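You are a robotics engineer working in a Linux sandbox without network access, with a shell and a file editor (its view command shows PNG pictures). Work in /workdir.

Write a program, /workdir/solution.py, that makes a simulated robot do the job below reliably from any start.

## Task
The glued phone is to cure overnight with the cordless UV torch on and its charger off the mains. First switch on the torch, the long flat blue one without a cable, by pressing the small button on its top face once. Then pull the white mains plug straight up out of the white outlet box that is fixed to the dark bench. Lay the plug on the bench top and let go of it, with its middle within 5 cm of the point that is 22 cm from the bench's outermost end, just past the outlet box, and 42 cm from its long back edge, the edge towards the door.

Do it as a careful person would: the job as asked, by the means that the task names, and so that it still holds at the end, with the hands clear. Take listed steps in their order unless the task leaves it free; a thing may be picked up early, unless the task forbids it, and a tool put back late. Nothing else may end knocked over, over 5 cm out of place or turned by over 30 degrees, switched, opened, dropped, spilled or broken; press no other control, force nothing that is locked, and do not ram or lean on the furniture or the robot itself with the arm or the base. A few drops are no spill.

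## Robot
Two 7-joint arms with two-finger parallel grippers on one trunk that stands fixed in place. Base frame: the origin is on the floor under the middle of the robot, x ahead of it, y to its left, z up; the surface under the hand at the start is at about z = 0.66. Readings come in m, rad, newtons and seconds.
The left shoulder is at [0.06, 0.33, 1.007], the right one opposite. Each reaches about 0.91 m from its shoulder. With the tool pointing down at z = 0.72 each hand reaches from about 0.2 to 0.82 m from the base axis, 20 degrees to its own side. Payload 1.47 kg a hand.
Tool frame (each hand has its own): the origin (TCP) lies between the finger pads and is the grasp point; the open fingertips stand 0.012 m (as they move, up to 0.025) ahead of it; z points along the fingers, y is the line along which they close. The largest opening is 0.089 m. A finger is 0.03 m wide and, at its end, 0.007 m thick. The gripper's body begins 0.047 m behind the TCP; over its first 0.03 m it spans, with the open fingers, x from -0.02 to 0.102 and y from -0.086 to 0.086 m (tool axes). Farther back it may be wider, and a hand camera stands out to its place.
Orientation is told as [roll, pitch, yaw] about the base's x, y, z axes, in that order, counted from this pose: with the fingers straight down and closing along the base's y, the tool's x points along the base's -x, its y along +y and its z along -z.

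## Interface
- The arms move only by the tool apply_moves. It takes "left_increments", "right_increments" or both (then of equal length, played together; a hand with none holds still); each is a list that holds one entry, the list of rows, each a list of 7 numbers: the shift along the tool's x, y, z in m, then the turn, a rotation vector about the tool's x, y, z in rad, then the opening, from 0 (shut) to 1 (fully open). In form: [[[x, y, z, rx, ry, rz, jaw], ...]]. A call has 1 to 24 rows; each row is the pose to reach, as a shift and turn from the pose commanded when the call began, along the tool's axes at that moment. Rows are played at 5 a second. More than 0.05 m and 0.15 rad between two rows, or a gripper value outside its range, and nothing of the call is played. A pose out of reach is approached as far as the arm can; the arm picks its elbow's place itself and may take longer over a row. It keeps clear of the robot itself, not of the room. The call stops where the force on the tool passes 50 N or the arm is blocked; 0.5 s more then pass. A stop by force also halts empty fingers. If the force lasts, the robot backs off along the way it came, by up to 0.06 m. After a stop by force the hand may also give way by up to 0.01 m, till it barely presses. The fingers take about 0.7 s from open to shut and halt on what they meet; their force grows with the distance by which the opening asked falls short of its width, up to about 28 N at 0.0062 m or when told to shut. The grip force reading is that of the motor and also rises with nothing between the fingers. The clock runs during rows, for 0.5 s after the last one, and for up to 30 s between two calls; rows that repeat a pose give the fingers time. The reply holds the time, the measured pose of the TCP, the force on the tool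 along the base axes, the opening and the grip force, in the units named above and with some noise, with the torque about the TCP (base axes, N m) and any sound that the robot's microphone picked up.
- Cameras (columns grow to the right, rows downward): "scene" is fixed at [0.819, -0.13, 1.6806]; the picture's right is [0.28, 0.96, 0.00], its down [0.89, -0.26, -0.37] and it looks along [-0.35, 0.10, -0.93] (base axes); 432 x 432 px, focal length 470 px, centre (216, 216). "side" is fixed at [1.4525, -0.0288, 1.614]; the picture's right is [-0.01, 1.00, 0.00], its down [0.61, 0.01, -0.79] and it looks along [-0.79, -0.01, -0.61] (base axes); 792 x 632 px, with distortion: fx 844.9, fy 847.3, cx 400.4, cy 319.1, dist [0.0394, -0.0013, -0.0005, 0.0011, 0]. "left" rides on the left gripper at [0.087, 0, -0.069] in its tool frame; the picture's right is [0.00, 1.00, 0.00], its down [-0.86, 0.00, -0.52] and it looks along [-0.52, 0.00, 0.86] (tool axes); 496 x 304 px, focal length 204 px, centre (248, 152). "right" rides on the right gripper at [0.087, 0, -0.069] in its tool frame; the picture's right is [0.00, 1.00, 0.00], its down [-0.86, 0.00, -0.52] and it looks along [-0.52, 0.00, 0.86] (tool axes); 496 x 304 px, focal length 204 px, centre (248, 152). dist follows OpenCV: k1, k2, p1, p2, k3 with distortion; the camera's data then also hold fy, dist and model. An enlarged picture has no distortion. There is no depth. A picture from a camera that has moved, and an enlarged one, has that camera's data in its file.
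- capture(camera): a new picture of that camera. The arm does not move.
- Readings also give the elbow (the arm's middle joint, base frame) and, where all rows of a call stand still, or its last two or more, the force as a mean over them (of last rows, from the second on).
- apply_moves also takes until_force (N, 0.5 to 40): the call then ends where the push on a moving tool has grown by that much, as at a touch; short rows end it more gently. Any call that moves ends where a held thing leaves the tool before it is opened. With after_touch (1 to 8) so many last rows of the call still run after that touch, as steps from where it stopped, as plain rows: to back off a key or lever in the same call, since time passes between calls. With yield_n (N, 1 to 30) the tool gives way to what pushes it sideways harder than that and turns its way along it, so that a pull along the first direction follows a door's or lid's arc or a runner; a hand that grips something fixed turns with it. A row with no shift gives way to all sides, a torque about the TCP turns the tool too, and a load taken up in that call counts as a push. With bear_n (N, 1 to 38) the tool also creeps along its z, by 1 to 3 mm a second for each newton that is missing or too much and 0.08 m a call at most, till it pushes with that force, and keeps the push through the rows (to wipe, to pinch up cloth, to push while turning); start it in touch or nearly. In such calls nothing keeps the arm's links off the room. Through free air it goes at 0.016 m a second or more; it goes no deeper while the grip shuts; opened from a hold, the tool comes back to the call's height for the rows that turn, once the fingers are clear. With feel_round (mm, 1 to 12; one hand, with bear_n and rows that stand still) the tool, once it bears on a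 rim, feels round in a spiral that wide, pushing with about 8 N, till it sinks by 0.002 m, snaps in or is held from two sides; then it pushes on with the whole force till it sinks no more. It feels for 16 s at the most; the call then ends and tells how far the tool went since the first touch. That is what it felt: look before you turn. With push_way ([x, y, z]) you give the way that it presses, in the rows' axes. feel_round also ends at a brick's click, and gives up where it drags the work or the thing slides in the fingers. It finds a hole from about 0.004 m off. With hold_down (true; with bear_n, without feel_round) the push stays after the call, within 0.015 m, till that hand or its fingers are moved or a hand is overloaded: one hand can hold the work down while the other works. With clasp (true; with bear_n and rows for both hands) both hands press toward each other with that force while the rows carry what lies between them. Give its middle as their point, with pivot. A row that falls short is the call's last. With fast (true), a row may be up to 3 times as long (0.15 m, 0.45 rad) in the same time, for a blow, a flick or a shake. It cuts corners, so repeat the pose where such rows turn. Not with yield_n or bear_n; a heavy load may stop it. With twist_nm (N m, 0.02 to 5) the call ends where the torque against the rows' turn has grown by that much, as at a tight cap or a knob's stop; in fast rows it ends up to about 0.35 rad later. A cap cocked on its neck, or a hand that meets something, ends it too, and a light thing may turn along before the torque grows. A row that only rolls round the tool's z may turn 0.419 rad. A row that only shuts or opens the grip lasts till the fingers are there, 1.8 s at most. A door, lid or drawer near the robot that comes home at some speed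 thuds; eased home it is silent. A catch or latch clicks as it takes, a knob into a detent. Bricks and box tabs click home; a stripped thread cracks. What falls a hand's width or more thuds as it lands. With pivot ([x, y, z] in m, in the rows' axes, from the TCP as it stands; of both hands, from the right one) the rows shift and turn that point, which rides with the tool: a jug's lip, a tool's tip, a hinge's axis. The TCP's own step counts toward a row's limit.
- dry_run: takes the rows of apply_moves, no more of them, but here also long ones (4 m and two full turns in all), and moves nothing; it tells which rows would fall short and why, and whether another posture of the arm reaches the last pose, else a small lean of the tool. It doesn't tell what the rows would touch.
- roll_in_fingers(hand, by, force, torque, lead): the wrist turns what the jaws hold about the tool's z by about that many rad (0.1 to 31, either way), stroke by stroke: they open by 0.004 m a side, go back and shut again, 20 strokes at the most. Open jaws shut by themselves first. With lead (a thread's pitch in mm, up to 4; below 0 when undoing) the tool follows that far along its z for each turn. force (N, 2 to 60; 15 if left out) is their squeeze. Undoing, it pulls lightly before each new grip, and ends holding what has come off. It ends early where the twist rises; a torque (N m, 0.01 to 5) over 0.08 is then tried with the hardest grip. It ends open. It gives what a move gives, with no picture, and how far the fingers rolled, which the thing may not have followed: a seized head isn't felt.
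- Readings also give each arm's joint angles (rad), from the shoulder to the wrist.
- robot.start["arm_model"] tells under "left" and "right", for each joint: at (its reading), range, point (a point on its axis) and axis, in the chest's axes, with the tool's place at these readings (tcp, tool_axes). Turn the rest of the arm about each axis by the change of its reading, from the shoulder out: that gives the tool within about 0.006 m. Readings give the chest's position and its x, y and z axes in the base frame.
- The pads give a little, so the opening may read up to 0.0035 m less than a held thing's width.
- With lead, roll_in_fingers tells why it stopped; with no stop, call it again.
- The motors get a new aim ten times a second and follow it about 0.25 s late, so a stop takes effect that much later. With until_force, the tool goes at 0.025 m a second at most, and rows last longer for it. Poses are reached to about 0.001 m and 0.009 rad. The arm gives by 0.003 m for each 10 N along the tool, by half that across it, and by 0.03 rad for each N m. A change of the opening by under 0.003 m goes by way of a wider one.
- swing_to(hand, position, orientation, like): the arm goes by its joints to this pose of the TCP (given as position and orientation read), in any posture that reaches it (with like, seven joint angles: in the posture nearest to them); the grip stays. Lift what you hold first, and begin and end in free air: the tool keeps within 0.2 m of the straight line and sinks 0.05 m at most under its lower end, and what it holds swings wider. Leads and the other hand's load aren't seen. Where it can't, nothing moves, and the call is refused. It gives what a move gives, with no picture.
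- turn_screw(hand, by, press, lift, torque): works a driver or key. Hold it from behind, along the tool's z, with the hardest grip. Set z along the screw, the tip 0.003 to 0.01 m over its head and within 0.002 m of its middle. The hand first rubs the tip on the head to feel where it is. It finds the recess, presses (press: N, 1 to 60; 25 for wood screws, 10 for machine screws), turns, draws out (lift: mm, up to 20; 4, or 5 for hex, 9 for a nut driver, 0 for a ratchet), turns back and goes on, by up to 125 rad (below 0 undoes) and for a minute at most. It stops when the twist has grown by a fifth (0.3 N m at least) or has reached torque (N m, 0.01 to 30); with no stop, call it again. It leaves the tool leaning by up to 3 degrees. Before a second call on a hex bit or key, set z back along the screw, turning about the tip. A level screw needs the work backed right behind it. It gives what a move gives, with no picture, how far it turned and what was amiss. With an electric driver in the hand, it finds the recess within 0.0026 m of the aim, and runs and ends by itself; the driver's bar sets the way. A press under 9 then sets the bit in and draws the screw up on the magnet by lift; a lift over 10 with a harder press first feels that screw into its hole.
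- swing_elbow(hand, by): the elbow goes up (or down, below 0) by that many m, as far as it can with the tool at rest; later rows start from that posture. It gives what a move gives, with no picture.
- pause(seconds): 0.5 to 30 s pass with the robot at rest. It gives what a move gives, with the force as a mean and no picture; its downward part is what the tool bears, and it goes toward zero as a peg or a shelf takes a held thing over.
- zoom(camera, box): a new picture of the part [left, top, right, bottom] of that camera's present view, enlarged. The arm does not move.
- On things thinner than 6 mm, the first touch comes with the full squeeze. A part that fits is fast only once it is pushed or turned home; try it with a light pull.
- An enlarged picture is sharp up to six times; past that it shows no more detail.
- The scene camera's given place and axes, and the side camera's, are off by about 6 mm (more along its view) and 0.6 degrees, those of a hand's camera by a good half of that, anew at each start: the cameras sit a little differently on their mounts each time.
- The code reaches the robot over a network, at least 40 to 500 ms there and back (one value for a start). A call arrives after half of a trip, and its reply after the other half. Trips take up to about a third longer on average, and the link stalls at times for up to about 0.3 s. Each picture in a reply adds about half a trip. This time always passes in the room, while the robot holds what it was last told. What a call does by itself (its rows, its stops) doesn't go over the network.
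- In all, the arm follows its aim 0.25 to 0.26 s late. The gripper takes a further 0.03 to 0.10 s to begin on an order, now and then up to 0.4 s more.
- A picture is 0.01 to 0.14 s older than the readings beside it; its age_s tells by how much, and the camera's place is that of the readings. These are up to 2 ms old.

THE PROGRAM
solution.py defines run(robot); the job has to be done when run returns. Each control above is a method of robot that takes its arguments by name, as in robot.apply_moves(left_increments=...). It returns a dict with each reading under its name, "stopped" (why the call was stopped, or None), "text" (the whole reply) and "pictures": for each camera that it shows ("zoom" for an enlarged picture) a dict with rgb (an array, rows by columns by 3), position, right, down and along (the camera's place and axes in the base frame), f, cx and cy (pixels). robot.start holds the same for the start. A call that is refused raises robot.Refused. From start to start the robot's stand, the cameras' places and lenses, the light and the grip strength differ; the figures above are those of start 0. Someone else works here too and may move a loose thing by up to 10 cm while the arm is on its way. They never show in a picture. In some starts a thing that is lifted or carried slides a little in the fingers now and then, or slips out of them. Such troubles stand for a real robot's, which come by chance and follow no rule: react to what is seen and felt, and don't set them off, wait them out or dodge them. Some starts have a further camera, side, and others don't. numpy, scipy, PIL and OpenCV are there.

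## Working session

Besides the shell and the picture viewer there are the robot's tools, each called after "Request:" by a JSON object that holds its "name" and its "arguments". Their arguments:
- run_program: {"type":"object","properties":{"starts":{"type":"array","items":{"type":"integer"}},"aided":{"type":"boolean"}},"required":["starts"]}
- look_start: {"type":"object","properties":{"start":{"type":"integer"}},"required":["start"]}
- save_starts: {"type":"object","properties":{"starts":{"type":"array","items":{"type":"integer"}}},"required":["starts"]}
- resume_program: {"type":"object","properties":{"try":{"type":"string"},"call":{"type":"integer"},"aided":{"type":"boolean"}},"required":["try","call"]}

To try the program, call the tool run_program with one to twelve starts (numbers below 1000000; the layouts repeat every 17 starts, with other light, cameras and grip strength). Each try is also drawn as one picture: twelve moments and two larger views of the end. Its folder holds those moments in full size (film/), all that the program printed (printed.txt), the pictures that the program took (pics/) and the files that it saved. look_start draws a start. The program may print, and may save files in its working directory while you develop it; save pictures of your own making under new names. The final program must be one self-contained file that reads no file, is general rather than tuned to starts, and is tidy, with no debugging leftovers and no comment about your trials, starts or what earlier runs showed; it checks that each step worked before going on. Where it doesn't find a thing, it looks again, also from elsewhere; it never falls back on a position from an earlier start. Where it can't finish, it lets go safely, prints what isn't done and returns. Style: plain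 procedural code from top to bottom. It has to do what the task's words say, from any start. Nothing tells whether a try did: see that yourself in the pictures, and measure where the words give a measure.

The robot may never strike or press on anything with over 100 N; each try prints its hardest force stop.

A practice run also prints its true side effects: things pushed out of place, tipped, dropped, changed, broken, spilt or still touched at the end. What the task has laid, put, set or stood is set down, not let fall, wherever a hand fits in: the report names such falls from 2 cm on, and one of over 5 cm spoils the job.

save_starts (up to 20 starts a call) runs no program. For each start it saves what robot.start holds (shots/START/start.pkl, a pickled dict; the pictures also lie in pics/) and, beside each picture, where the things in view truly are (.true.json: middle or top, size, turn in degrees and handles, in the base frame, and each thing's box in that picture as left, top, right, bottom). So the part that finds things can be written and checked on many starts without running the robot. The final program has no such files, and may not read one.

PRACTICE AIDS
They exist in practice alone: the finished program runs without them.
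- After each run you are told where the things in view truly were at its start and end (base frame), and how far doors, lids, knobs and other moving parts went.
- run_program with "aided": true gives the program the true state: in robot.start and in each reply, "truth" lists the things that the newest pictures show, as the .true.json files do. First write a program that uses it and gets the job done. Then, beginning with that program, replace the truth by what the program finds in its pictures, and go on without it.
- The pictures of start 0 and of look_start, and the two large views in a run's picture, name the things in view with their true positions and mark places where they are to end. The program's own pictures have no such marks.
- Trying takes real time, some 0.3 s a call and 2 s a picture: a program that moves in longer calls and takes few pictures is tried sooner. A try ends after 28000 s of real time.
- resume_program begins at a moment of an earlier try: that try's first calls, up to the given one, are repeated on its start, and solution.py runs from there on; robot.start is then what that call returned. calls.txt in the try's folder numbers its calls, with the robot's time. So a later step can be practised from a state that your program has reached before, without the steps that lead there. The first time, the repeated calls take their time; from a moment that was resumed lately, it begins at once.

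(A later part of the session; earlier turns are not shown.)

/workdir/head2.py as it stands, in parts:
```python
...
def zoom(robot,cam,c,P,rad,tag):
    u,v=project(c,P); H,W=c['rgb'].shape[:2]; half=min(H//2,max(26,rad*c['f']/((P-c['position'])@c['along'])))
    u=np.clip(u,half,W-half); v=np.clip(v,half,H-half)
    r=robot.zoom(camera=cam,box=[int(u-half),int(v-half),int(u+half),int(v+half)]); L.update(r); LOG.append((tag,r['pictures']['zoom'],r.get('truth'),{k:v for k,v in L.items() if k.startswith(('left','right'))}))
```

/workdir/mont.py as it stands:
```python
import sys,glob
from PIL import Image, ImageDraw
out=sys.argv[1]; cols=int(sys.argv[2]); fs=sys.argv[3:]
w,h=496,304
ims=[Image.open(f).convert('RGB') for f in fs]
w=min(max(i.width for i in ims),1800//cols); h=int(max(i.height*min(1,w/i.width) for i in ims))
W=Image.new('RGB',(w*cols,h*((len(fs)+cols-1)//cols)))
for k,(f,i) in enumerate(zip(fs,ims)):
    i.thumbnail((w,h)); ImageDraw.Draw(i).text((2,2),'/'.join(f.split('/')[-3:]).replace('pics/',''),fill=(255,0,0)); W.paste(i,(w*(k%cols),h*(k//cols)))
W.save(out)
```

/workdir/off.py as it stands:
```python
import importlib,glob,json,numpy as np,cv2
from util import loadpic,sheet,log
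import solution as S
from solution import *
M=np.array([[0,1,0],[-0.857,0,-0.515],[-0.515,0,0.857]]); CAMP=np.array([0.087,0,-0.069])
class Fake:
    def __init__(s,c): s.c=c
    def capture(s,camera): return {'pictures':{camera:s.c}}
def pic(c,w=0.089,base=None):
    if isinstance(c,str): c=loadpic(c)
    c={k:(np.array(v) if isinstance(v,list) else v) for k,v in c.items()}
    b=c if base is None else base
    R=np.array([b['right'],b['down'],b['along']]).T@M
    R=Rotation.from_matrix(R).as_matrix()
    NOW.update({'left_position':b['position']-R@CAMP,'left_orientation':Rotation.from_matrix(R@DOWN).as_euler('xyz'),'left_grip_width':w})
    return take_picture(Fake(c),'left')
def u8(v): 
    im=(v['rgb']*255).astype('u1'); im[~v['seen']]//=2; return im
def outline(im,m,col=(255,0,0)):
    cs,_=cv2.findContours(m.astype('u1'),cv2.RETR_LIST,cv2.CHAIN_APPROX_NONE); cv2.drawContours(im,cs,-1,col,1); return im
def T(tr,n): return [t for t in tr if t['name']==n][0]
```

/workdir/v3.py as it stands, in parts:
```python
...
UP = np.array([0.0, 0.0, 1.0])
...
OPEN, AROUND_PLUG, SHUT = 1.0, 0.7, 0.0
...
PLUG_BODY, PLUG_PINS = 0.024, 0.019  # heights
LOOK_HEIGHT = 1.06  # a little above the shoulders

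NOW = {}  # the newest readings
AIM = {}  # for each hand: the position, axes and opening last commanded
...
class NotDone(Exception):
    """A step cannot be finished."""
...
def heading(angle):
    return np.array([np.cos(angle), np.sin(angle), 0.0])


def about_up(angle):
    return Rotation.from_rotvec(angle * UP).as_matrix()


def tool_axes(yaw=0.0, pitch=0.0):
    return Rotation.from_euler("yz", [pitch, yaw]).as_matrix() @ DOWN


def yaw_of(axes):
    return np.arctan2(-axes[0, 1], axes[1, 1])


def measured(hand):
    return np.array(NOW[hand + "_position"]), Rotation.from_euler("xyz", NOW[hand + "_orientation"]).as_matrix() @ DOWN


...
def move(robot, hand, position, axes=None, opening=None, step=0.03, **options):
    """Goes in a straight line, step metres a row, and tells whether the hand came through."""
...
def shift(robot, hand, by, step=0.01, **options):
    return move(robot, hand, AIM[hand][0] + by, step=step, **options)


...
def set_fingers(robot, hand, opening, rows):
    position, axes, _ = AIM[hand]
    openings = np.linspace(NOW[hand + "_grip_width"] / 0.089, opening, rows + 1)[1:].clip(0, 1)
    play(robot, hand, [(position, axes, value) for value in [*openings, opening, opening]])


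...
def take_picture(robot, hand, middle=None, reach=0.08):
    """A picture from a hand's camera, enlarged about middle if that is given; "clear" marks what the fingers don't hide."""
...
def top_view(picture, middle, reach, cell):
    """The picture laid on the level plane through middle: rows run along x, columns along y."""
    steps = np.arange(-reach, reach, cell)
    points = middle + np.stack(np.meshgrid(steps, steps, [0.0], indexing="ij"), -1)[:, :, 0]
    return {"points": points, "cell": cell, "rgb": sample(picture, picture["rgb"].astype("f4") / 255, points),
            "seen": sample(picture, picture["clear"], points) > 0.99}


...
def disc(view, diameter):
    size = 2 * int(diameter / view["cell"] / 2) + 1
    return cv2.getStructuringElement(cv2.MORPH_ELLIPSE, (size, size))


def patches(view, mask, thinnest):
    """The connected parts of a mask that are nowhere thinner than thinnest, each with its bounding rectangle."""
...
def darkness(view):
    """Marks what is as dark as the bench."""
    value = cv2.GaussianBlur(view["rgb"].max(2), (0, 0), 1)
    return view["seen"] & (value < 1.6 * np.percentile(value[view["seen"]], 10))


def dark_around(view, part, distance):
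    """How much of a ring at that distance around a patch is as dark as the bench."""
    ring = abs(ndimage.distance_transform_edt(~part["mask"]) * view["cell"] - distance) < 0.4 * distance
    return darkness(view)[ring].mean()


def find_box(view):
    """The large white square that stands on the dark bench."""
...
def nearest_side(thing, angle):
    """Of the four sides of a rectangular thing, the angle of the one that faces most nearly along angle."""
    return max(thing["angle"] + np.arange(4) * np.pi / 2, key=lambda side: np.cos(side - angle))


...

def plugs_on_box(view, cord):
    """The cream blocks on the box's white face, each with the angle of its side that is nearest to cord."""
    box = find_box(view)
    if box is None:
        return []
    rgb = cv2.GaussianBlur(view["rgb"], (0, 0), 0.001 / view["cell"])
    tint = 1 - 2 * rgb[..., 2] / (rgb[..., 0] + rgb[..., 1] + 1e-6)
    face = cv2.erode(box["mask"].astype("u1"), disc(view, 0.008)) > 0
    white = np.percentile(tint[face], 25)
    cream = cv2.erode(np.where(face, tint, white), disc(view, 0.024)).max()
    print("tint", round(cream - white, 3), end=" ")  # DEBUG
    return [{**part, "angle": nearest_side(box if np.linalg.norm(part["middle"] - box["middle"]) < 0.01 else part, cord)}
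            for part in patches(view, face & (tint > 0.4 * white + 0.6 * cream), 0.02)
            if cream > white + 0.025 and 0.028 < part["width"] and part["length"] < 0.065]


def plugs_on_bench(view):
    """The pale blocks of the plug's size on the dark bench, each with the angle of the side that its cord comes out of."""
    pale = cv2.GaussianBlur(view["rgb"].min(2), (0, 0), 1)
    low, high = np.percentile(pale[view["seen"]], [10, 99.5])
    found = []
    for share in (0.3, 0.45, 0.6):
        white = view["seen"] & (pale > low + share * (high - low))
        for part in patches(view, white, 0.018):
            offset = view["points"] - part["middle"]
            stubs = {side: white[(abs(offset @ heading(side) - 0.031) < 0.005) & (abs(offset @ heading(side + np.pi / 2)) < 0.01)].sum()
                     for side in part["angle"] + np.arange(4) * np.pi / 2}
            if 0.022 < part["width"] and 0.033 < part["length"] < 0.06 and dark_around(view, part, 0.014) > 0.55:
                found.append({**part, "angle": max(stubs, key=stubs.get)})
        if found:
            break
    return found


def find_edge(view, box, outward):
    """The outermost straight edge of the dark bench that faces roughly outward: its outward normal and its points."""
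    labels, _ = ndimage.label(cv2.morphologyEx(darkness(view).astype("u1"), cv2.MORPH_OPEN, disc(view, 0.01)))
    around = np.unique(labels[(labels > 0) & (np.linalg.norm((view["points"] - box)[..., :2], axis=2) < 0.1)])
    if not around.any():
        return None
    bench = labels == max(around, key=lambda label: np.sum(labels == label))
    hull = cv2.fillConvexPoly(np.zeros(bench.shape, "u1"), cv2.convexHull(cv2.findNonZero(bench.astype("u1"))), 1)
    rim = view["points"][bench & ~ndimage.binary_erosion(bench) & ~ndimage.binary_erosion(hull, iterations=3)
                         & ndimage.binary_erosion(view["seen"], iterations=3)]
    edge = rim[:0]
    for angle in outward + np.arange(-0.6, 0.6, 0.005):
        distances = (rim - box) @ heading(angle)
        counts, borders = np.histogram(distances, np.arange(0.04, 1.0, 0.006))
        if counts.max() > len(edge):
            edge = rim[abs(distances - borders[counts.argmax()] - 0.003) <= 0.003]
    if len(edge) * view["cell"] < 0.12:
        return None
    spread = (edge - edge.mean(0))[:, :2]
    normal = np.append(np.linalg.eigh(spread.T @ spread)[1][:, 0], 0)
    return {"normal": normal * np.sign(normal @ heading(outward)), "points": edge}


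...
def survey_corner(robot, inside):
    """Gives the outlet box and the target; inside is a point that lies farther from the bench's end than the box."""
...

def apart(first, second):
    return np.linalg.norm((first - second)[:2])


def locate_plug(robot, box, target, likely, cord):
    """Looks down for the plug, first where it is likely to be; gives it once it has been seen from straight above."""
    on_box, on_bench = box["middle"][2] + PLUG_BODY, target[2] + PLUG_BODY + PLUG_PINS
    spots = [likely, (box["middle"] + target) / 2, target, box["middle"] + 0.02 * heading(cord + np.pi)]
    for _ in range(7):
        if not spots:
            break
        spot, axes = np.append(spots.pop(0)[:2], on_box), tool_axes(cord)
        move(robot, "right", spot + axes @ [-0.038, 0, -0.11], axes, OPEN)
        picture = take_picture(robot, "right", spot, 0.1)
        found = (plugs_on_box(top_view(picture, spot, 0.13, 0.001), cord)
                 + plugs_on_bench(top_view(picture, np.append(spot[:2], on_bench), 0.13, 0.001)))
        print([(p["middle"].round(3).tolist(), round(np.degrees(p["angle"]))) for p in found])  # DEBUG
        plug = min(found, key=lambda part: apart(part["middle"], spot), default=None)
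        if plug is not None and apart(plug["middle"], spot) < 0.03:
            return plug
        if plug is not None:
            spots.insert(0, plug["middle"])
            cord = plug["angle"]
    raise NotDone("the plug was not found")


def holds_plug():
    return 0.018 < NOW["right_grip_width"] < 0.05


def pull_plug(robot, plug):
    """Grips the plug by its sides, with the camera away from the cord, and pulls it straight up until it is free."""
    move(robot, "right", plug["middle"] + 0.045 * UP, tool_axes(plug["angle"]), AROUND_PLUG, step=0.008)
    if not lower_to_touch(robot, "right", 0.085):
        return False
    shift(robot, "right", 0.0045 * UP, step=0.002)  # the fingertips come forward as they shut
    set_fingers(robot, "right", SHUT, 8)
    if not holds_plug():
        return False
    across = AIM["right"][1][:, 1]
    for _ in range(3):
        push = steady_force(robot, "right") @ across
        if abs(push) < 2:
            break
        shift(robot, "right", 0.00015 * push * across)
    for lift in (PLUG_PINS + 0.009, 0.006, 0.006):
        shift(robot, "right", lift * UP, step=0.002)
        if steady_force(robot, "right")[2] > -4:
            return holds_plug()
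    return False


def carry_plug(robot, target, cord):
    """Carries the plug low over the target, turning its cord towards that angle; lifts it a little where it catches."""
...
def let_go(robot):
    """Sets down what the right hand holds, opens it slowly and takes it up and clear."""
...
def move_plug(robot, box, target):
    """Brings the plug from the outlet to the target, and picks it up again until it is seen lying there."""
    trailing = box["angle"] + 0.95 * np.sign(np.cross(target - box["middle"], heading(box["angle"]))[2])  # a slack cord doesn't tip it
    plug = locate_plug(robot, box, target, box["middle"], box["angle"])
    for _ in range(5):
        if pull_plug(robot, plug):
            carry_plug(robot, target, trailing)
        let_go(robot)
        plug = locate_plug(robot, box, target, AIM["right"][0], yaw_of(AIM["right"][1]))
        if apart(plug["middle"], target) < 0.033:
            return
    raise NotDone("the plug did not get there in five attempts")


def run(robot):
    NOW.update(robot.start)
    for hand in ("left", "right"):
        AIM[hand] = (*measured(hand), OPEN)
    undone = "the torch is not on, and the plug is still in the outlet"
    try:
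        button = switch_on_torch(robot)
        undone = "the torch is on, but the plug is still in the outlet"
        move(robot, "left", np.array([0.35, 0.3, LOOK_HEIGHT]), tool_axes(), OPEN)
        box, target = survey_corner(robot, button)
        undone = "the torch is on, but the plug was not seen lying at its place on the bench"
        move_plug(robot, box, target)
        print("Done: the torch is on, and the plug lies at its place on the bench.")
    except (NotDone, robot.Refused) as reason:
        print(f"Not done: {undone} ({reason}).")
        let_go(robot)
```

```bash
cd /workdir; tail -48 runs/017_start211/calls.txt | cut -c1-170; ls runs/017_start211/film runs/017_start211; Z=$(ls runs/017_start211/pics/*zoom.png | tail -4); python mont.py pics/o.png 4 $Z
```

```text
52 77.3 s apply_moves
53 77.5 s capture
54 79.0 s apply_moves
55 79.1 s capture
56 86.2 s apply_moves
57 87.8 s apply_moves
58 88.0 s capture
59 88.1 s zoom
60 91.1 s apply_moves
61 96.5 s apply_moves
62 99.0 s apply_moves
63 100.2 s apply_moves
64 101.4 s apply_moves
65 104.9 s apply_moves
66 106.5 s apply_moves
67 110.1 s apply_moves
68 111.8 s apply_moves
69 117.2 s apply_moves
70 119.5 s apply_moves
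71 124.9 s apply_moves
72 129.6 s apply_moves
73 130.9 s apply_moves
74 133.9 s apply_moves
75 135.8 s apply_moves
76 137.2 s apply_moves
77 138.5 s apply_moves
78 138.7 s capture
79 138.8 s zoom
80 140.1 s apply_moves
81 140.3 s capture
82 140.5 s zoom
83 143.8 s apply_moves
84 147.4 s apply_moves
85 148.5 s apply_moves
86 149.8 s apply_moves
87 153.3 s apply_moves
88 155.0 s apply_moves
89 158.6 s apply_moves
90 160.2 s apply_moves
91 163.0 s apply_moves
92 168.7 s apply_moves
93 170.1 s apply_moves
94 173.1 s apply_moves
95 175.2 s apply_moves
96 176.8 s apply_moves
97 178.0 s apply_moves
98 178.1 s capture
99 178.3 s zoom
runs/017_start211:
calls.txt
film
film.png
pics
printed.txt
solution.py

runs/017_start211/film:
00_0s.png
01_10s.png
02_27s.png
03_40s.png
04_54s.png
05_66s.png
06_86s.png
07_105s.png
08_120s.png
09_137s.png
10_169s.png
11_178s.png
```

View /workdir/pics/o.png

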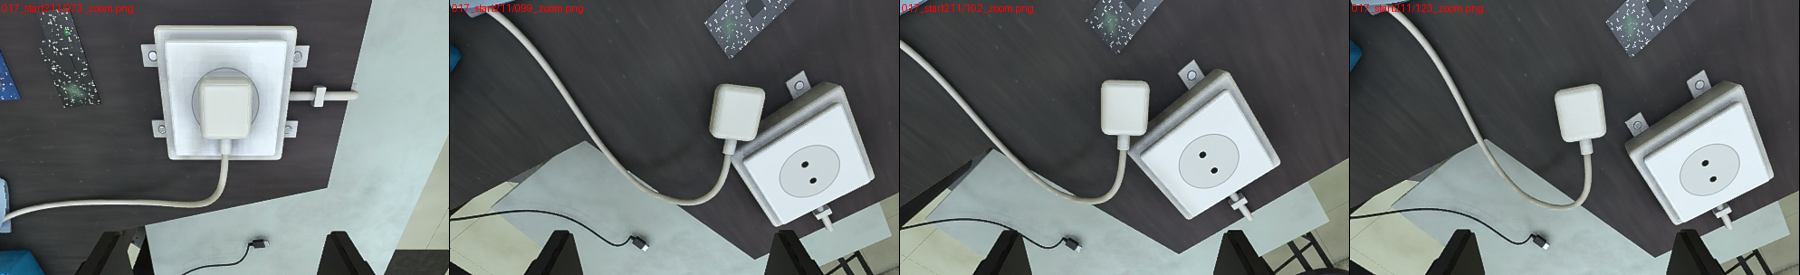

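View /workdir/runs/017_start211/film.png

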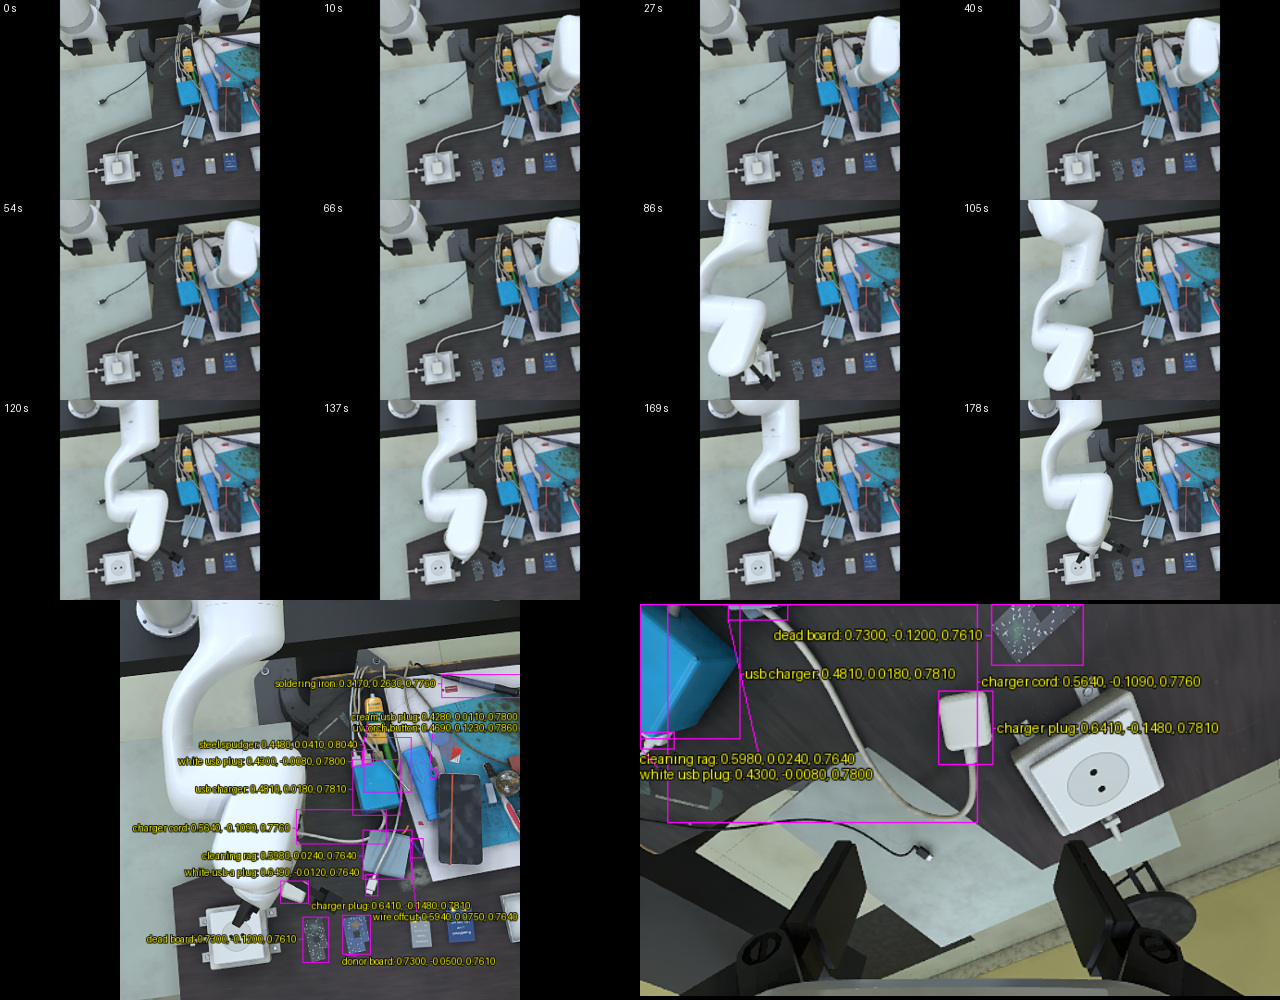

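```bash
cd /workdir; python - <<'E'
s=open('v3.py').read()
s=s[:s.index('def run(robot)')]+'''def tell(robot,tag):
    r=robot.capture(camera="right")
    print(tag,round(r.get("time",0),1),[(np.round(t["middle"],3).tolist(),t.get("turn")) for t in r["truth"] if t["name"]=="charger plug"],NOW["right_position"],NOW["right_grip_width"],NOW["right_force"],NOW["right_ft_torque"])
def run(robot):
    NOW.update(robot.start)
    AIM["right"] = (*measured("right"), SHUT)
    tell(robot,"touched")
    set_fingers(robot, "right", AROUND_PLUG, 10); tell(robot,"open")
    shift(robot, "right", 0.06 * UP); tell(robot,"up")
    set_fingers(robot, "right", OPEN, 1); tell(robot,"wide")
    for k in range(3):
        robot.pause(seconds=3); tell(robot,"wait")
'''
open('solution.py','w').write(s)
E
```

```text
(no output)
```

Request:
{"name": "resume_program", "arguments": {"try": "017_start211", "call": 73, "aided": true}}

```text
start 211: the program crashed; ended at 129 s after 1 calls; force stops 0; side effects: charger plug is still touched; picture: runs/018_start211/film.png
truly, at the start (base frame, m): uv torch button middle [0.47, 0.123, 0.786], slid to -0.0 (shut 0.0, open 0.002); charger plug middle [0.705, -0.25, 0.802], turned -90.0 degrees; steel spudger middle [0.448, 0.041, 0.804], turned 121.0 degrees; gold usb plug middle [0.426, 0.033, 0.78], turned -85.0 degrees; cream usb plug middle [0.428, 0.011, 0.78], turned -85.0 degrees; glue tube middle [0.342, 0.038, 0.775], turned -93.0 degrees; white usb plug middle [0.43, -0.008, 0.78], turned -85.0 degrees; usb charger middle [0.481, 0.018, 0.781], turned -85.0 degrees; blue bit holder middle [0.396, 0.061, 0.763], turned -71.0 degrees; green screwdriver middle [0.447, 0.056, 0.765], turned -83.0 degrees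; black usb-c plug middle [0.361, 0.062, 0.763], turned -86.0 degrees; uv curing torch middle [0.485, 0.11, 0.776], turned -79.0 degrees; cable tag middle [0.345, 0.055, 0.762], turned -90.0 degrees; round opening pick middle [0.395, 0.15, 0.77], turned -90.0 degrees; brown usb-c plug middle [0.445, 0.132, 0.769], turned -76.0 degrees; red backing film middle [0.415, 0.16, 0.77], turned -90.0 degrees
truly, at the end (base frame, m): uv torch button middle [0.47, 0.123, 0.786], slid to -0.0 (shut 0.0, open 0.002); charger plug middle [0.641, -0.141, 0.782], turned -36.0 degrees; charger cord middle [0.561, -0.105, 0.773]; dead board middle [0.73, -0.12, 0.761], turned -84.0 degrees; donor board middle [0.73, -0.05, 0.761], turned -87.0 degrees; white usb-a plug middle [0.649, -0.012, 0.764], turned -117.0 degrees; cleaning rag middle [0.598, 0.024, 0.764]; wire offcut middle [0.543, 0.026, 0.762], turned -90.0 degrees; wire offcut middle [0.561, 0.062, 0.762], turned -90.0 degrees; wire offcut middle [0.594, 0.075, 0.764], turned -153.0 degrees; usb charger middle [0.481, 0.018, 0.781], turned -85.0 degrees; phone cell middle [0.74, 0.06, 0.763], turned -94.0 degrees; pull tab middle [0.553, 0.091, 0.767], turned -90.0 degrees; white usb plug middle [0.43, -0.008, 0.78], turned -85.0 degrees; cream usb plug middle [0.428, 0.011, 0.78], turned -85.0 degrees; steel spudger middle [0.448, 0.041, 0.804], turned 121.0 degrees
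truly, parts that move: uv torch button slides from 0 (shut) to 2 (open) mm: -0 at the start, -0 to 1.5 on the way, -0 at the end; tweezer leaf turns from 0 (shut) to 10 (open) degrees: -0 at the start, -0 to -0 on the way, -0 at the end
Traceback (most recent call last):
  File "solution.py", line 536, in run
    tell(robot,"touched")
    ~~~~^^^^^^^^^^^^^^^^^
  File "solution.py", line 532, in tell
    print(tag,round(r.get("time",0),1),[(np.round(t["middle"],3).tolist(),t.get("turn")) for t in r["truth"] if t["name"]=="charger plug"],NOW["right_position"],NOW["right_grip_width"],NOW["right_force"],NOW["right_ft_torque"])
                                                  ~^^^^^^^^^^
KeyError: 'middle'
```

```bash
cd /workdir; python - <<'E'
s=open('solution.py').read()
s=s.replace('''[(np.round(t["middle"],3).tolist(),t.get("turn")) for t in r["truth"]''','''[[v for k,v in t.items() if k not in ("name","size","box","handles")] for t in r["truth"]''')
open('solution.py','w').write(s)
E
ls shots/0/pics; grep -A12 '"charger plug"' shots/0/pics/000_scene.true.json | tr -d ' \n' | cut -c1-400
```

```text
000_left.json
000_left.png
000_left.true.json
000_right.json
000_right.png
000_right.true.json
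000_scene.json
000_scene.png
000_scene.true.json
000_side.json
000_side.png
000_side.true.json
{"time_s":0.0,"things":[{"name":"uvtorchbutton","centre":[0.52,0.173,0.786],"moves":"slides","axis":[0.0,0.0,-1.0],"now":-0.0,"shut_open":[0.0,0.002]},{"name":"chargerplug","centre":[0.755,-0.2,0.802],"size":[0.036,0.04,0.043],"yaw":-90.0,"tilt":0,"foot_top_z":[0.78,0.823],"box":[154,357,178,390]},{"name":"chargercord","centre":[0.646,-0.067,0.78],"corners":[[0.724,-0.2,0.813],[0.595,0.074,0.777],
```

Request:
{"name": "resume_program", "arguments": {"try": "017_start211", "call": 73, "aided": true}}

```text
start 211: the program ran to its end; ended at 148 s after 13 calls; force stops 0; side effects: none; picture: runs/019_start211/film.png
truly, at the start (base frame, m): uv torch button middle [0.47, 0.123, 0.786], slid to -0.0 (shut 0.0, open 0.002); charger plug middle [0.705, -0.25, 0.802], turned -90.0 degrees; steel spudger middle [0.448, 0.041, 0.804], turned 121.0 degrees; gold usb plug middle [0.426, 0.033, 0.78], turned -85.0 degrees; cream usb plug middle [0.428, 0.011, 0.78], turned -85.0 degrees; glue tube middle [0.342, 0.038, 0.775], turned -93.0 degrees; white usb plug middle [0.43, -0.008, 0.78], turned -85.0 degrees; usb charger middle [0.481, 0.018, 0.781], turned -85.0 degrees; blue bit holder middle [0.396, 0.061, 0.763], turned -71.0 degrees; green screwdriver middle [0.447, 0.056, 0.765], turned -83.0 degrees; black usb-c plug middle [0.361, 0.062, 0.763], turned -86.0 degrees; uv curing torch middle [0.485, 0.11, 0.776], turned -79.0 degrees; cable tag middle [0.345, 0.055, 0.762], turned -90.0 degrees; round opening pick middle [0.395, 0.15, 0.77], turned -90.0 degrees; brown usb-c plug middle [0.445, 0.132, 0.769], turned -76.0 degrees; red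 backing film middle [0.415, 0.16, 0.77], turned -90.0 degrees
truly, at the end (base frame, m): uv torch button middle [0.47, 0.123, 0.786], slid to -0.0 (shut 0.0, open 0.002); charger plug middle [0.64, -0.149, 0.781], turned -25.0 degrees; charger cord middle [0.564, -0.11, 0.775]; dead board middle [0.73, -0.12, 0.761], turned -84.0 degrees; donor board middle [0.73, -0.05, 0.761], turned -87.0 degrees; white usb-a plug middle [0.649, -0.012, 0.764], turned -117.0 degrees; cleaning rag middle [0.598, 0.024, 0.764]; wire offcut middle [0.543, 0.026, 0.762], turned -90.0 degrees; usb charger middle [0.481, 0.018, 0.781], turned -85.0 degrees; wire offcut middle [0.561, 0.062, 0.762], turned -90.0 degrees; wire offcut middle [0.594, 0.075, 0.764], turned -153.0 degrees; phone cell middle [0.74, 0.06, 0.763], turned -94.0 degrees; white usb plug middle [0.43, -0.008, 0.78], turned -85.0 degrees; pull tab middle [0.553, 0.091, 0.767], turned -90.0 degrees; steel spudger middle [0.448, 0.041, 0.804], turned 121.0 degrees; cream usb plug middle [0.428, 0.011, 0.78], turned -85.0 degrees
truly, parts that move: uv torch button slides from 0 (shut) to 2 (open) mm: -0 at the start, -0 to -0 on the way, -0 at the end
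touched 0 [[[0.641, -0.141, 0.782], -36.0, 0, [0.76, 0.803]]] [0.6407, -0.1413, 0.8039] 0.0361 [0.1, -0.2, -0.2] [-0.01, 0.02, 0.05]
open 0 [[[0.64, -0.149, 0.781], -25.0, 6, [0.758, 0.805]]] [0.6407, -0.1411, 0.8039] 0.0629 [0.1, 0.6, 0.0] [0.0, 0.0, -0.02]
up 0 [[[0.64, -0.149, 0.781], -25.0, 6, [0.758, 0.805]]] [0.6393, -0.1412, 0.8632] 0.0629 [-0.1, 0.5, -0.9] [0.02, -0.02, 0.03]
wide 0 [[[0.64, -0.149, 0.781], -25.0, 6, [0.758, 0.805]]] [0.6394, -0.1412, 0.8629] 0.0887 [-0.6, -1.0, -0.7] [-0.02, -0.01, 0.01]
wait 0 [[[0.64, -0.149, 0.781], -25.0, 6, [0.758, 0.805]]] [0.6394, -0.1412, 0.8629] 0.0887 [-0.6, -1.0, -0.7] [-0.02, -0.01, 0.01]
wait 0 [[[0.64, -0.149, 0.781], -25.0, 6, [0.758, 0.805]]] [0.6394, -0.1412, 0.8629] 0.0887 [-0.6, -1.0, -0.7] [-0.02, -0.01, 0.01]
wait 0 [[[0.64, -0.149, 0.781], -25.0, 6, [0.758, 0.805]]] [0.6394, -0.1412, 0.8629] 0.0887 [-0.6, -1.0, -0.7] [-0.02, -0.01, 0.01]
```

```bash
cd /workdir; python - <<'E'
s=open('solution.py').read()
s=s[:s.index('def run(robot)')]+'''def run(robot):
    NOW.update(robot.start)
    tell(robot,"now")
    robot.pause(seconds=1); tell(robot,"wait")
'''
open('solution.py','w').write(s)
E
```

```text
(no output)
```

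Request:
{"name": "resume_program", "arguments": {"try": "017_start211", "call": 74, "aided": true}}

```text
start 211: the program ran to its end; ended at 134 s after 3 calls; force stops 0; side effects: none; picture: runs/020_start211/film.png
truly, at the start (base frame, m): uv torch button middle [0.47, 0.123, 0.786], slid to -0.0 (shut 0.0, open 0.002); charger plug middle [0.705, -0.25, 0.802], turned -90.0 degrees; steel spudger middle [0.448, 0.041, 0.804], turned 121.0 degrees; gold usb plug middle [0.426, 0.033, 0.78], turned -85.0 degrees; cream usb plug middle [0.428, 0.011, 0.78], turned -85.0 degrees; glue tube middle [0.342, 0.038, 0.775], turned -93.0 degrees; white usb plug middle [0.43, -0.008, 0.78], turned -85.0 degrees; usb charger middle [0.481, 0.018, 0.781], turned -85.0 degrees; blue bit holder middle [0.396, 0.061, 0.763], turned -71.0 degrees; green screwdriver middle [0.447, 0.056, 0.765], turned -83.0 degrees; black usb-c plug middle [0.361, 0.062, 0.763], turned -86.0 degrees; uv curing torch middle [0.485, 0.11, 0.776], turned -79.0 degrees; cable tag middle [0.345, 0.055, 0.762], turned -90.0 degrees; round opening pick middle [0.395, 0.15, 0.77], turned -90.0 degrees; brown usb-c plug middle [0.445, 0.132, 0.769], turned -76.0 degrees; red backing film middle [0.415, 0.16, 0.77], turned -90.0 degrees
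truly, at the end (base frame, m): uv torch button middle [0.47, 0.123, 0.786], slid to -0.0 (shut 0.0, open 0.002); charger plug middle [0.644, -0.151, 0.781], turned -27.0 degrees; charger cord middle [0.565, -0.11, 0.775]; dead board middle [0.73, -0.12, 0.761], turned -84.0 degrees; donor board middle [0.73, -0.05, 0.761], turned -87.0 degrees; white usb-a plug middle [0.649, -0.012, 0.764], turned -117.0 degrees; cleaning rag middle [0.598, 0.024, 0.764]; wire offcut middle [0.543, 0.026, 0.762], turned -90.0 degrees; wire offcut middle [0.561, 0.062, 0.762], turned -90.0 degrees; wire offcut middle [0.594, 0.075, 0.764], turned -153.0 degrees; usb charger middle [0.481, 0.018, 0.781], turned -85.0 degrees; phone cell middle [0.74, 0.06, 0.763], turned -94.0 degrees; pull tab middle [0.553, 0.091, 0.767], turned -90.0 degrees; white usb plug middle [0.43, -0.008, 0.78], turned -85.0 degrees; cream usb plug middle [0.428, 0.011, 0.78], turned -85.0 degrees; steel spudger middle [0.448, 0.041, 0.804], turned 121.0 degrees
truly, parts that move: uv torch button slides from 0 (shut) to 2 (open) mm: -0 at the start, -0 to -0 on the way, -0 at the end
now 0 [[[0.644, -0.151, 0.781], -27.0, 6, [0.758, 0.805]]] [0.6409, -0.1411, 0.8044] 0.0628 [0.1, 0.3, 0.5] [0.03, 0.0, -0.03]
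wait 0 [[[0.644, -0.151, 0.781], -27.0, 6, [0.758, 0.805]]] [0.6409, -0.1411, 0.8044] 0.0628 [0.1, 0.3, 0.5] [0.03, 0.0, -0.03]
```

Request:
{"name": "resume_program", "arguments": {"try": "017_start211", "call": 75, "aided": true}}

```text
start 211: the program ran to its end; ended at 136 s after 3 calls; force stops 0; side effects: none; picture: runs/021_start211/film.png
truly, at the start (base frame, m): uv torch button middle [0.47, 0.123, 0.786], slid to -0.0 (shut 0.0, open 0.002); charger plug middle [0.705, -0.25, 0.802], turned -90.0 degrees; steel spudger middle [0.448, 0.041, 0.804], turned 121.0 degrees; gold usb plug middle [0.426, 0.033, 0.78], turned -85.0 degrees; cream usb plug middle [0.428, 0.011, 0.78], turned -85.0 degrees; glue tube middle [0.342, 0.038, 0.775], turned -93.0 degrees; white usb plug middle [0.43, -0.008, 0.78], turned -85.0 degrees; usb charger middle [0.481, 0.018, 0.781], turned -85.0 degrees; blue bit holder middle [0.396, 0.061, 0.763], turned -71.0 degrees; green screwdriver middle [0.447, 0.056, 0.765], turned -83.0 degrees; black usb-c plug middle [0.361, 0.062, 0.763], turned -86.0 degrees; uv curing torch middle [0.485, 0.11, 0.776], turned -79.0 degrees; cable tag middle [0.345, 0.055, 0.762], turned -90.0 degrees; round opening pick middle [0.395, 0.15, 0.77], turned -90.0 degrees; brown usb-c plug middle [0.445, 0.132, 0.769], turned -76.0 degrees; red backing film middle [0.415, 0.16, 0.77], turned -90.0 degrees
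truly, at the end (base frame, m): uv torch button middle [0.47, 0.123, 0.786], slid to -0.0 (shut 0.0, open 0.002); charger plug middle [0.644, -0.151, 0.781], turned -27.0 degrees; charger cord middle [0.565, -0.11, 0.775]; dead board middle [0.73, -0.12, 0.761], turned -84.0 degrees; donor board middle [0.73, -0.05, 0.761], turned -87.0 degrees; white usb-a plug middle [0.649, -0.012, 0.764], turned -117.0 degrees; cleaning rag middle [0.598, 0.024, 0.764]; wire offcut middle [0.543, 0.026, 0.762], turned -90.0 degrees; usb charger middle [0.481, 0.018, 0.781], turned -85.0 degrees; wire offcut middle [0.561, 0.062, 0.762], turned -90.0 degrees; wire offcut middle [0.594, 0.075, 0.764], turned -153.0 degrees; phone cell middle [0.74, 0.06, 0.763], turned -94.0 degrees; white usb plug middle [0.43, -0.008, 0.78], turned -85.0 degrees; pull tab middle [0.553, 0.091, 0.767], turned -90.0 degrees; steel spudger middle [0.448, 0.041, 0.804], turned 121.0 degrees; cream usb plug middle [0.428, 0.011, 0.78], turned -85.0 degrees
truly, parts that move: uv torch button slides from 0 (shut) to 2 (open) mm: -0 at the start, -0 to -0 on the way, -0 at the end
now 0 [[[0.644, -0.151, 0.781], -27.0, 6, [0.758, 0.805]]] [0.64, -0.1416, 0.8628] 0.0629 [0.1, 0.3, -0.7] [0.0, 0.01, 0.02]
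wait 0 [[[0.644, -0.151, 0.781], -27.0, 6, [0.758, 0.805]]] [0.64, -0.1416, 0.8628] 0.0629 [0.1, 0.3, -0.7] [0.0, 0.01, 0.02]
```

Request:
{"name": "resume_program", "arguments": {"try": "017_start211", "call": 76, "aided": true}}

```text
start 211: the program ran to its end; ended at 137 s after 3 calls; force stops 0; side effects: none; picture: runs/022_start211/film.png
truly, at the start (base frame, m): uv torch button middle [0.47, 0.123, 0.786], slid to -0.0 (shut 0.0, open 0.002); charger plug middle [0.705, -0.25, 0.802], turned -90.0 degrees; steel spudger middle [0.448, 0.041, 0.804], turned 121.0 degrees; gold usb plug middle [0.426, 0.033, 0.78], turned -85.0 degrees; cream usb plug middle [0.428, 0.011, 0.78], turned -85.0 degrees; glue tube middle [0.342, 0.038, 0.775], turned -93.0 degrees; white usb plug middle [0.43, -0.008, 0.78], turned -85.0 degrees; usb charger middle [0.481, 0.018, 0.781], turned -85.0 degrees; blue bit holder middle [0.396, 0.061, 0.763], turned -71.0 degrees; green screwdriver middle [0.447, 0.056, 0.765], turned -83.0 degrees; black usb-c plug middle [0.361, 0.062, 0.763], turned -86.0 degrees; uv curing torch middle [0.485, 0.11, 0.776], turned -79.0 degrees; cable tag middle [0.345, 0.055, 0.762], turned -90.0 degrees; round opening pick middle [0.395, 0.15, 0.77], turned -90.0 degrees; brown usb-c plug middle [0.445, 0.132, 0.769], turned -76.0 degrees; red backing film middle [0.415, 0.16, 0.77], turned -90.0 degrees
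truly, at the end (base frame, m): uv torch button middle [0.47, 0.123, 0.786], slid to -0.0 (shut 0.0, open 0.002); charger plug middle [0.644, -0.151, 0.781], turned -27.0 degrees; charger cord middle [0.565, -0.11, 0.775]; dead board middle [0.73, -0.12, 0.761], turned -84.0 degrees; donor board middle [0.73, -0.05, 0.761], turned -87.0 degrees; white usb-a plug middle [0.649, -0.012, 0.764], turned -117.0 degrees; cleaning rag middle [0.598, 0.024, 0.764]; wire offcut middle [0.543, 0.026, 0.762], turned -90.0 degrees; usb charger middle [0.481, 0.018, 0.781], turned -85.0 degrees; wire offcut middle [0.561, 0.062, 0.762], turned -90.0 degrees; wire offcut middle [0.594, 0.075, 0.764], turned -153.0 degrees; phone cell middle [0.74, 0.06, 0.763], turned -94.0 degrees; white usb plug middle [0.43, -0.008, 0.78], turned -85.0 degrees; pull tab middle [0.553, 0.091, 0.767], turned -90.0 degrees; steel spudger middle [0.448, 0.041, 0.804], turned 121.0 degrees; cream usb plug middle [0.428, 0.011, 0.78], turned -85.0 degrees
truly, parts that move: uv torch button slides from 0 (shut) to 2 (open) mm: -0 at the start, -0 to -0 on the way, -0 at the end
now 0 [[[0.644, -0.151, 0.781], -27.0, 6, [0.758, 0.805]]] [0.64, -0.1413, 0.8631] 0.089 [0.1, 0.3, 0.5] [0.03, 0.0, -0.03]
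wait 0 [[[0.644, -0.151, 0.781], -27.0, 6, [0.758, 0.805]]] [0.64, -0.1413, 0.8631] 0.089 [0.1, 0.3, 0.5] [0.03, 0.0, -0.03]
```

```bash
cd /workdir; cp v3.py solution.py; cat > t16.py <<'E'
from off import *
for d in sorted(glob.glob('runs/017_start*'))+['runs/016_start105']:
    zs=sorted(glob.glob(d+'/pics/*zoom.png')); f=zs[3]
    bs=[x for x in sorted(glob.glob(d+'/pics/*right.png')) if x<f]
    p=pic(bs[-1]); P=min([np.array(q) for q in ([0.755,-0.2],[0.705,-0.25],[0.705,-0.2])],key=lambda q:np.linalg.norm(q+[0.035,0]-p['position'][:2]))
    if '105' in d: P=np.array([0.755,-0.2])
    v=top_view(p,np.append(P,0.823),0.15,0.001); r=plugs_on_box(v,np.pi)
    z=top_view(pic(f,base=p),np.append(P,0.823),0.15,0.001)
    print(d[5:],[((q['middle'][:2]-P)*1000).round(1) for q in r],(v['rgb'][140:160,140:160].mean((0,1))*255).round(),(v['rgb'][120:180,178:186].mean((0,1))*255).round(),(z['rgb'][120:180,178:186].mean((0,1))*255).round())
E
python t16.py
```

```text
tint 0.049 017_start201 [array([ 4. , -0.5])] [165. 171. 163.] [153. 160. 158.] [172. 179. 177.]
tint 0.047 017_start202 [array([ 5., -1.])] [225. 225. 216.] [212. 215. 213.] [217. 219. 218.]
tint 0.051 017_start203 [array([2.5, 1. ])] [229. 230. 222.] [230. 235. 236.] [216. 221. 222.]
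tint 0.048 017_start204 [array([0. , 1.5])] [202. 198. 183.] [201. 200. 193.] [199. 198. 191.]
tint 0.048 017_start205 [array([ 1.5, -2.5])] [197. 194. 185.] [191. 190. 188.] [230. 229. 226.]
tint 0.05 017_start206 [array([-0.5, -0.5])] [183. 186. 178.] [180. 186. 186.] [180. 185. 185.]
tint 0.045 017_start207 [array([2.5, 0. ])] [239. 246. 239.] [237. 246. 248.] [213. 222. 225.]
tint 0.046 017_start208 [array([1.5, 4. ])] [205. 194. 181.] [200. 192. 187.] [201. 193. 187.]
tint 0.051 017_start209 [array([ 0.5, -2.5])] [200. 203. 195.] [184. 190. 188.] [184. 189. 188.]
tint 0.05 017_start210 [array([-2. ,  2.5])] [205. 212. 204.] [204. 214. 216.] [189. 198. 200.]
tint 0.05 017_start211 [array([ 3. , -0.5])] [223. 232. 230.] [216. 227. 232.] [211. 222. 228.]
tint 0.051 017_start212 [array([4.5, 1.5])] [158. 159. 157.] [157. 159. 164.] [160. 163. 168.]
tint 0.044 016_start105 [array([-5.5, -0.5])] [216. 226. 226.] [184. 193. 198.] [209. 219. 223.]
```

```bash
cd /workdir; cat > edit3.py <<'E'
s=open('v3.py').read()
a=s.index('def plugs_on_box'); b=s.index('def find_edge')
s=s[:a]+'''def plugs_on_box(view, cord):
    """The cream blocks on the box's white face, each with the angle of its side that is nearest to cord."""
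    box = find_box(view)
    if box is None:
        return []
    rgb = cv2.GaussianBlur(view["rgb"], (0, 0), 0.001 / view["cell"])
    tint = 1 - 2 * rgb[..., 2] / (rgb[..., 0] + rgb[..., 1] + 1e-6)
    face = cv2.erode(box["mask"].astype("u1"), disc(view, 0.008)) > 0
    white = np.percentile(tint[face], 25)
    cream = cv2.erode(np.where(face, tint, white), disc(view, 0.024)).max()
    print("tint", round(cream - white, 3), round(255 * np.percentile(rgb[face].max(1), 75)), end=" ")  # DEBUG
    return [{**part, "grasp": part["middle"], "angle": nearest_side(box if apart(part["middle"], box["middle"]) < 0.01 else part, cord)}
            for part in patches(view, face & (tint > 0.4 * white + 0.6 * cream), 0.02)
            if cream > white + 0.025 and 0.028 < part["width"] and part["length"] < 0.065]


def strips(view, middle, angle, along, across):
    """Marks the cells whose offset from middle along that angle, and distance to either side, lie within these limits."""
    offset = view["points"] - middle
    ahead, aside = offset @ heading(angle), abs(offset @ heading(angle + np.pi / 2))
    return (along[0] < ahead) & (ahead < along[1]) & (across[0] <= aside) & (aside < across[1])


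def plugs_on_bench(view):
    """The pale blocks of the plug's size on the dark bench, each with its cord's angle and a grasp that leaves the fingers room."""
    pale = cv2.GaussianBlur(view["rgb"].min(2), (0, 0), 1)
    low, high = np.percentile(pale[view["seen"]], [10, 99.5])
    taken, found = ~darkness(view), []
    for share in (0.3, 0.45, 0.6, 0.75):
        white = view["seen"] & (pale > low + share * (high - low))
        for part in patches(view, white, 0.018):
            if 0.022 < part["width"] and 0.033 < part["length"] < 0.06 and dark_around(view, part, 0.014) > 0.45:
                middle = part["middle"]
                angle = max(part["angle"] + np.arange(4) * np.pi / 2,
                            key=lambda side: white[strips(view, middle, side, (0.022, 0.03), (0, 0.004))].mean())
                grasp = min((middle + about_up(angle) @ [ahead, aside, 0] for ahead in np.arange(-0.016, 0.017, 0.004) for aside in (-0.005, 0, 0.005)),
                            key=lambda spot: taken[strips(view, spot, angle, (-0.019, 0.019), (0.029, 0.048))].mean() + 2 * apart(spot, middle))
                found.append({**part, "angle": angle, "grasp": grasp})
    return found


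'''+s[b:]
a=s.index('def apart'); b=s.index('def holds_plug')
s=s[:a]+'''def locate_plug(robot, box, target, likely, cord):
    """Looks straight down for the plug, where it is likely to be and then round about, until it is seen right below."""
    on_box, on_bench = box["middle"][2] + PLUG_BODY, target[2] + PLUG_BODY + PLUG_PINS
    axes = tool_axes(box["angle"], CAMERA_TILT)
    spots = [likely] + [likely + 0.06 * heading(angle) for angle in np.arange(4) * np.pi / 2]
    for look in range(7):
        spot = np.append(spots[min(look, len(spots) - 1)][:2], on_box)
        move(robot, "right", spot + 0.21 * UP - axes @ CAMERA_PLACE, axes, OPEN)
        picture = take_picture(robot, "right")
        found = (plugs_on_box(top_view(picture, spot, 0.16, 0.001), cord)
                 + plugs_on_bench(top_view(picture, np.append(spot[:2], on_bench), 0.16, 0.001)))
        plug = min(found, key=lambda part: round(apart(part["middle"], spot), 2), default=None)
        print(plug and (plug["middle"].round(3).tolist(), round(np.degrees(plug["angle"])), (1000 * (plug["grasp"] - plug["middle"]))[:2].round().tolist()))  # DEBUG
        if plug is not None and apart(plug["middle"], spot) < 0.035:
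            return plug
        if plug is not None:
            spots.insert(look + 1, plug["middle"])
    raise NotDone("the plug was not found")


'''+s[b:]
s=s.replace('''def about_up(angle):''','''def apart(first, second):
    return np.linalg.norm((first - second)[:2])


def about_up(angle):''')
s=s.replace('''LOOK_HEIGHT =''','''CAMERA_PLACE, CAMERA_TILT = np.array([0.087, 0.0, -0.069]), 0.54  # of a hand's camera, in the tool's frame
LOOK_HEIGHT =''',1)
s=s.replace('''move(robot, "right", plug["middle"] + 0.045 * UP, tool_axes''','''move(robot, "right", plug["grasp"] + 0.045 * UP, tool_axes''')
s=s.replace("target) < 0.033","target) < 0.026")
open('solution.py','w').write(s); open('v4.py','w').write(s)
E
python edit3.py
cat > harness.py <<'E'
import sys
s=open(sys.argv[1]).read()
s=s[:s.index('def run(robot)')]+'''
def truth(robot):
    r=robot.capture(camera="right"); t=[t for t in r["truth"] if t["name"]=="charger plug"]
    return t and (t[0]["centre"],t[0]["yaw"],t[0]["tilt"])
def run(robot):
    NOW.update(robot.start)
    for hand in ("left", "right"):
        AIM[hand] = (*measured(hand), OPEN)
    rng=np.random.default_rng(int(robot.start["pictures"]["right"]["rgb"].sum()))
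    move(robot, "left", np.array([0.35, 0.3, LOOK_HEIGHT]), tool_axes(), OPEN)
    box, target = survey_corner(robot, np.array([0.5,0.2,0.8]))
    trailing = box["angle"] + 0.95
    plug = locate_plug(robot, box, target, box["middle"], box["angle"])
    for k in range(4):
        if not pull_plug(robot, plug): print("NO GRIP")
        elif MODE=="move":
            while True:
                a,r=rng.uniform(0,6.28),rng.uniform(0.035,0.1); p=target+r*heading(a); d=p-box["middle"]
                if d[1]>0.078 and p[0]-target[0]>-0.02-0.2*(target[1]-p[1]) and p[1]-target[1]<0.075: break
            carry_plug(robot, p, trailing+rng.uniform(-0.4,0.3)); let_go(robot)
        else:
            share=rng.uniform(0.1,1) if k==0 else 1.0
            p0=AIM["right"][0]; 
            if k: shift(robot,"right",0.015*UP)
            carry_plug(robot, p0+share*(target-p0), box["angle"]+share*0.95); set_fingers(robot,"right",0.55,1); print("dropped",round(share,2)); let_go(robot)
        plug = locate_plug(robot, box, target, target if MODE=="move" else AIM["right"][0], yaw_of(AIM["right"][1]))
        print("  T",truth(robot))
    if pull_plug(robot, plug): carry_plug(robot, target, trailing)
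    let_go(robot); plug = locate_plug(robot, box, target, target, trailing); print("  T",truth(robot))
MODE=%r
''' % sys.argv[2]
open('solution.py','w').write(s)
E
python harness.py v4.py move; python -c "import solution"
```

```text
(no output)
```

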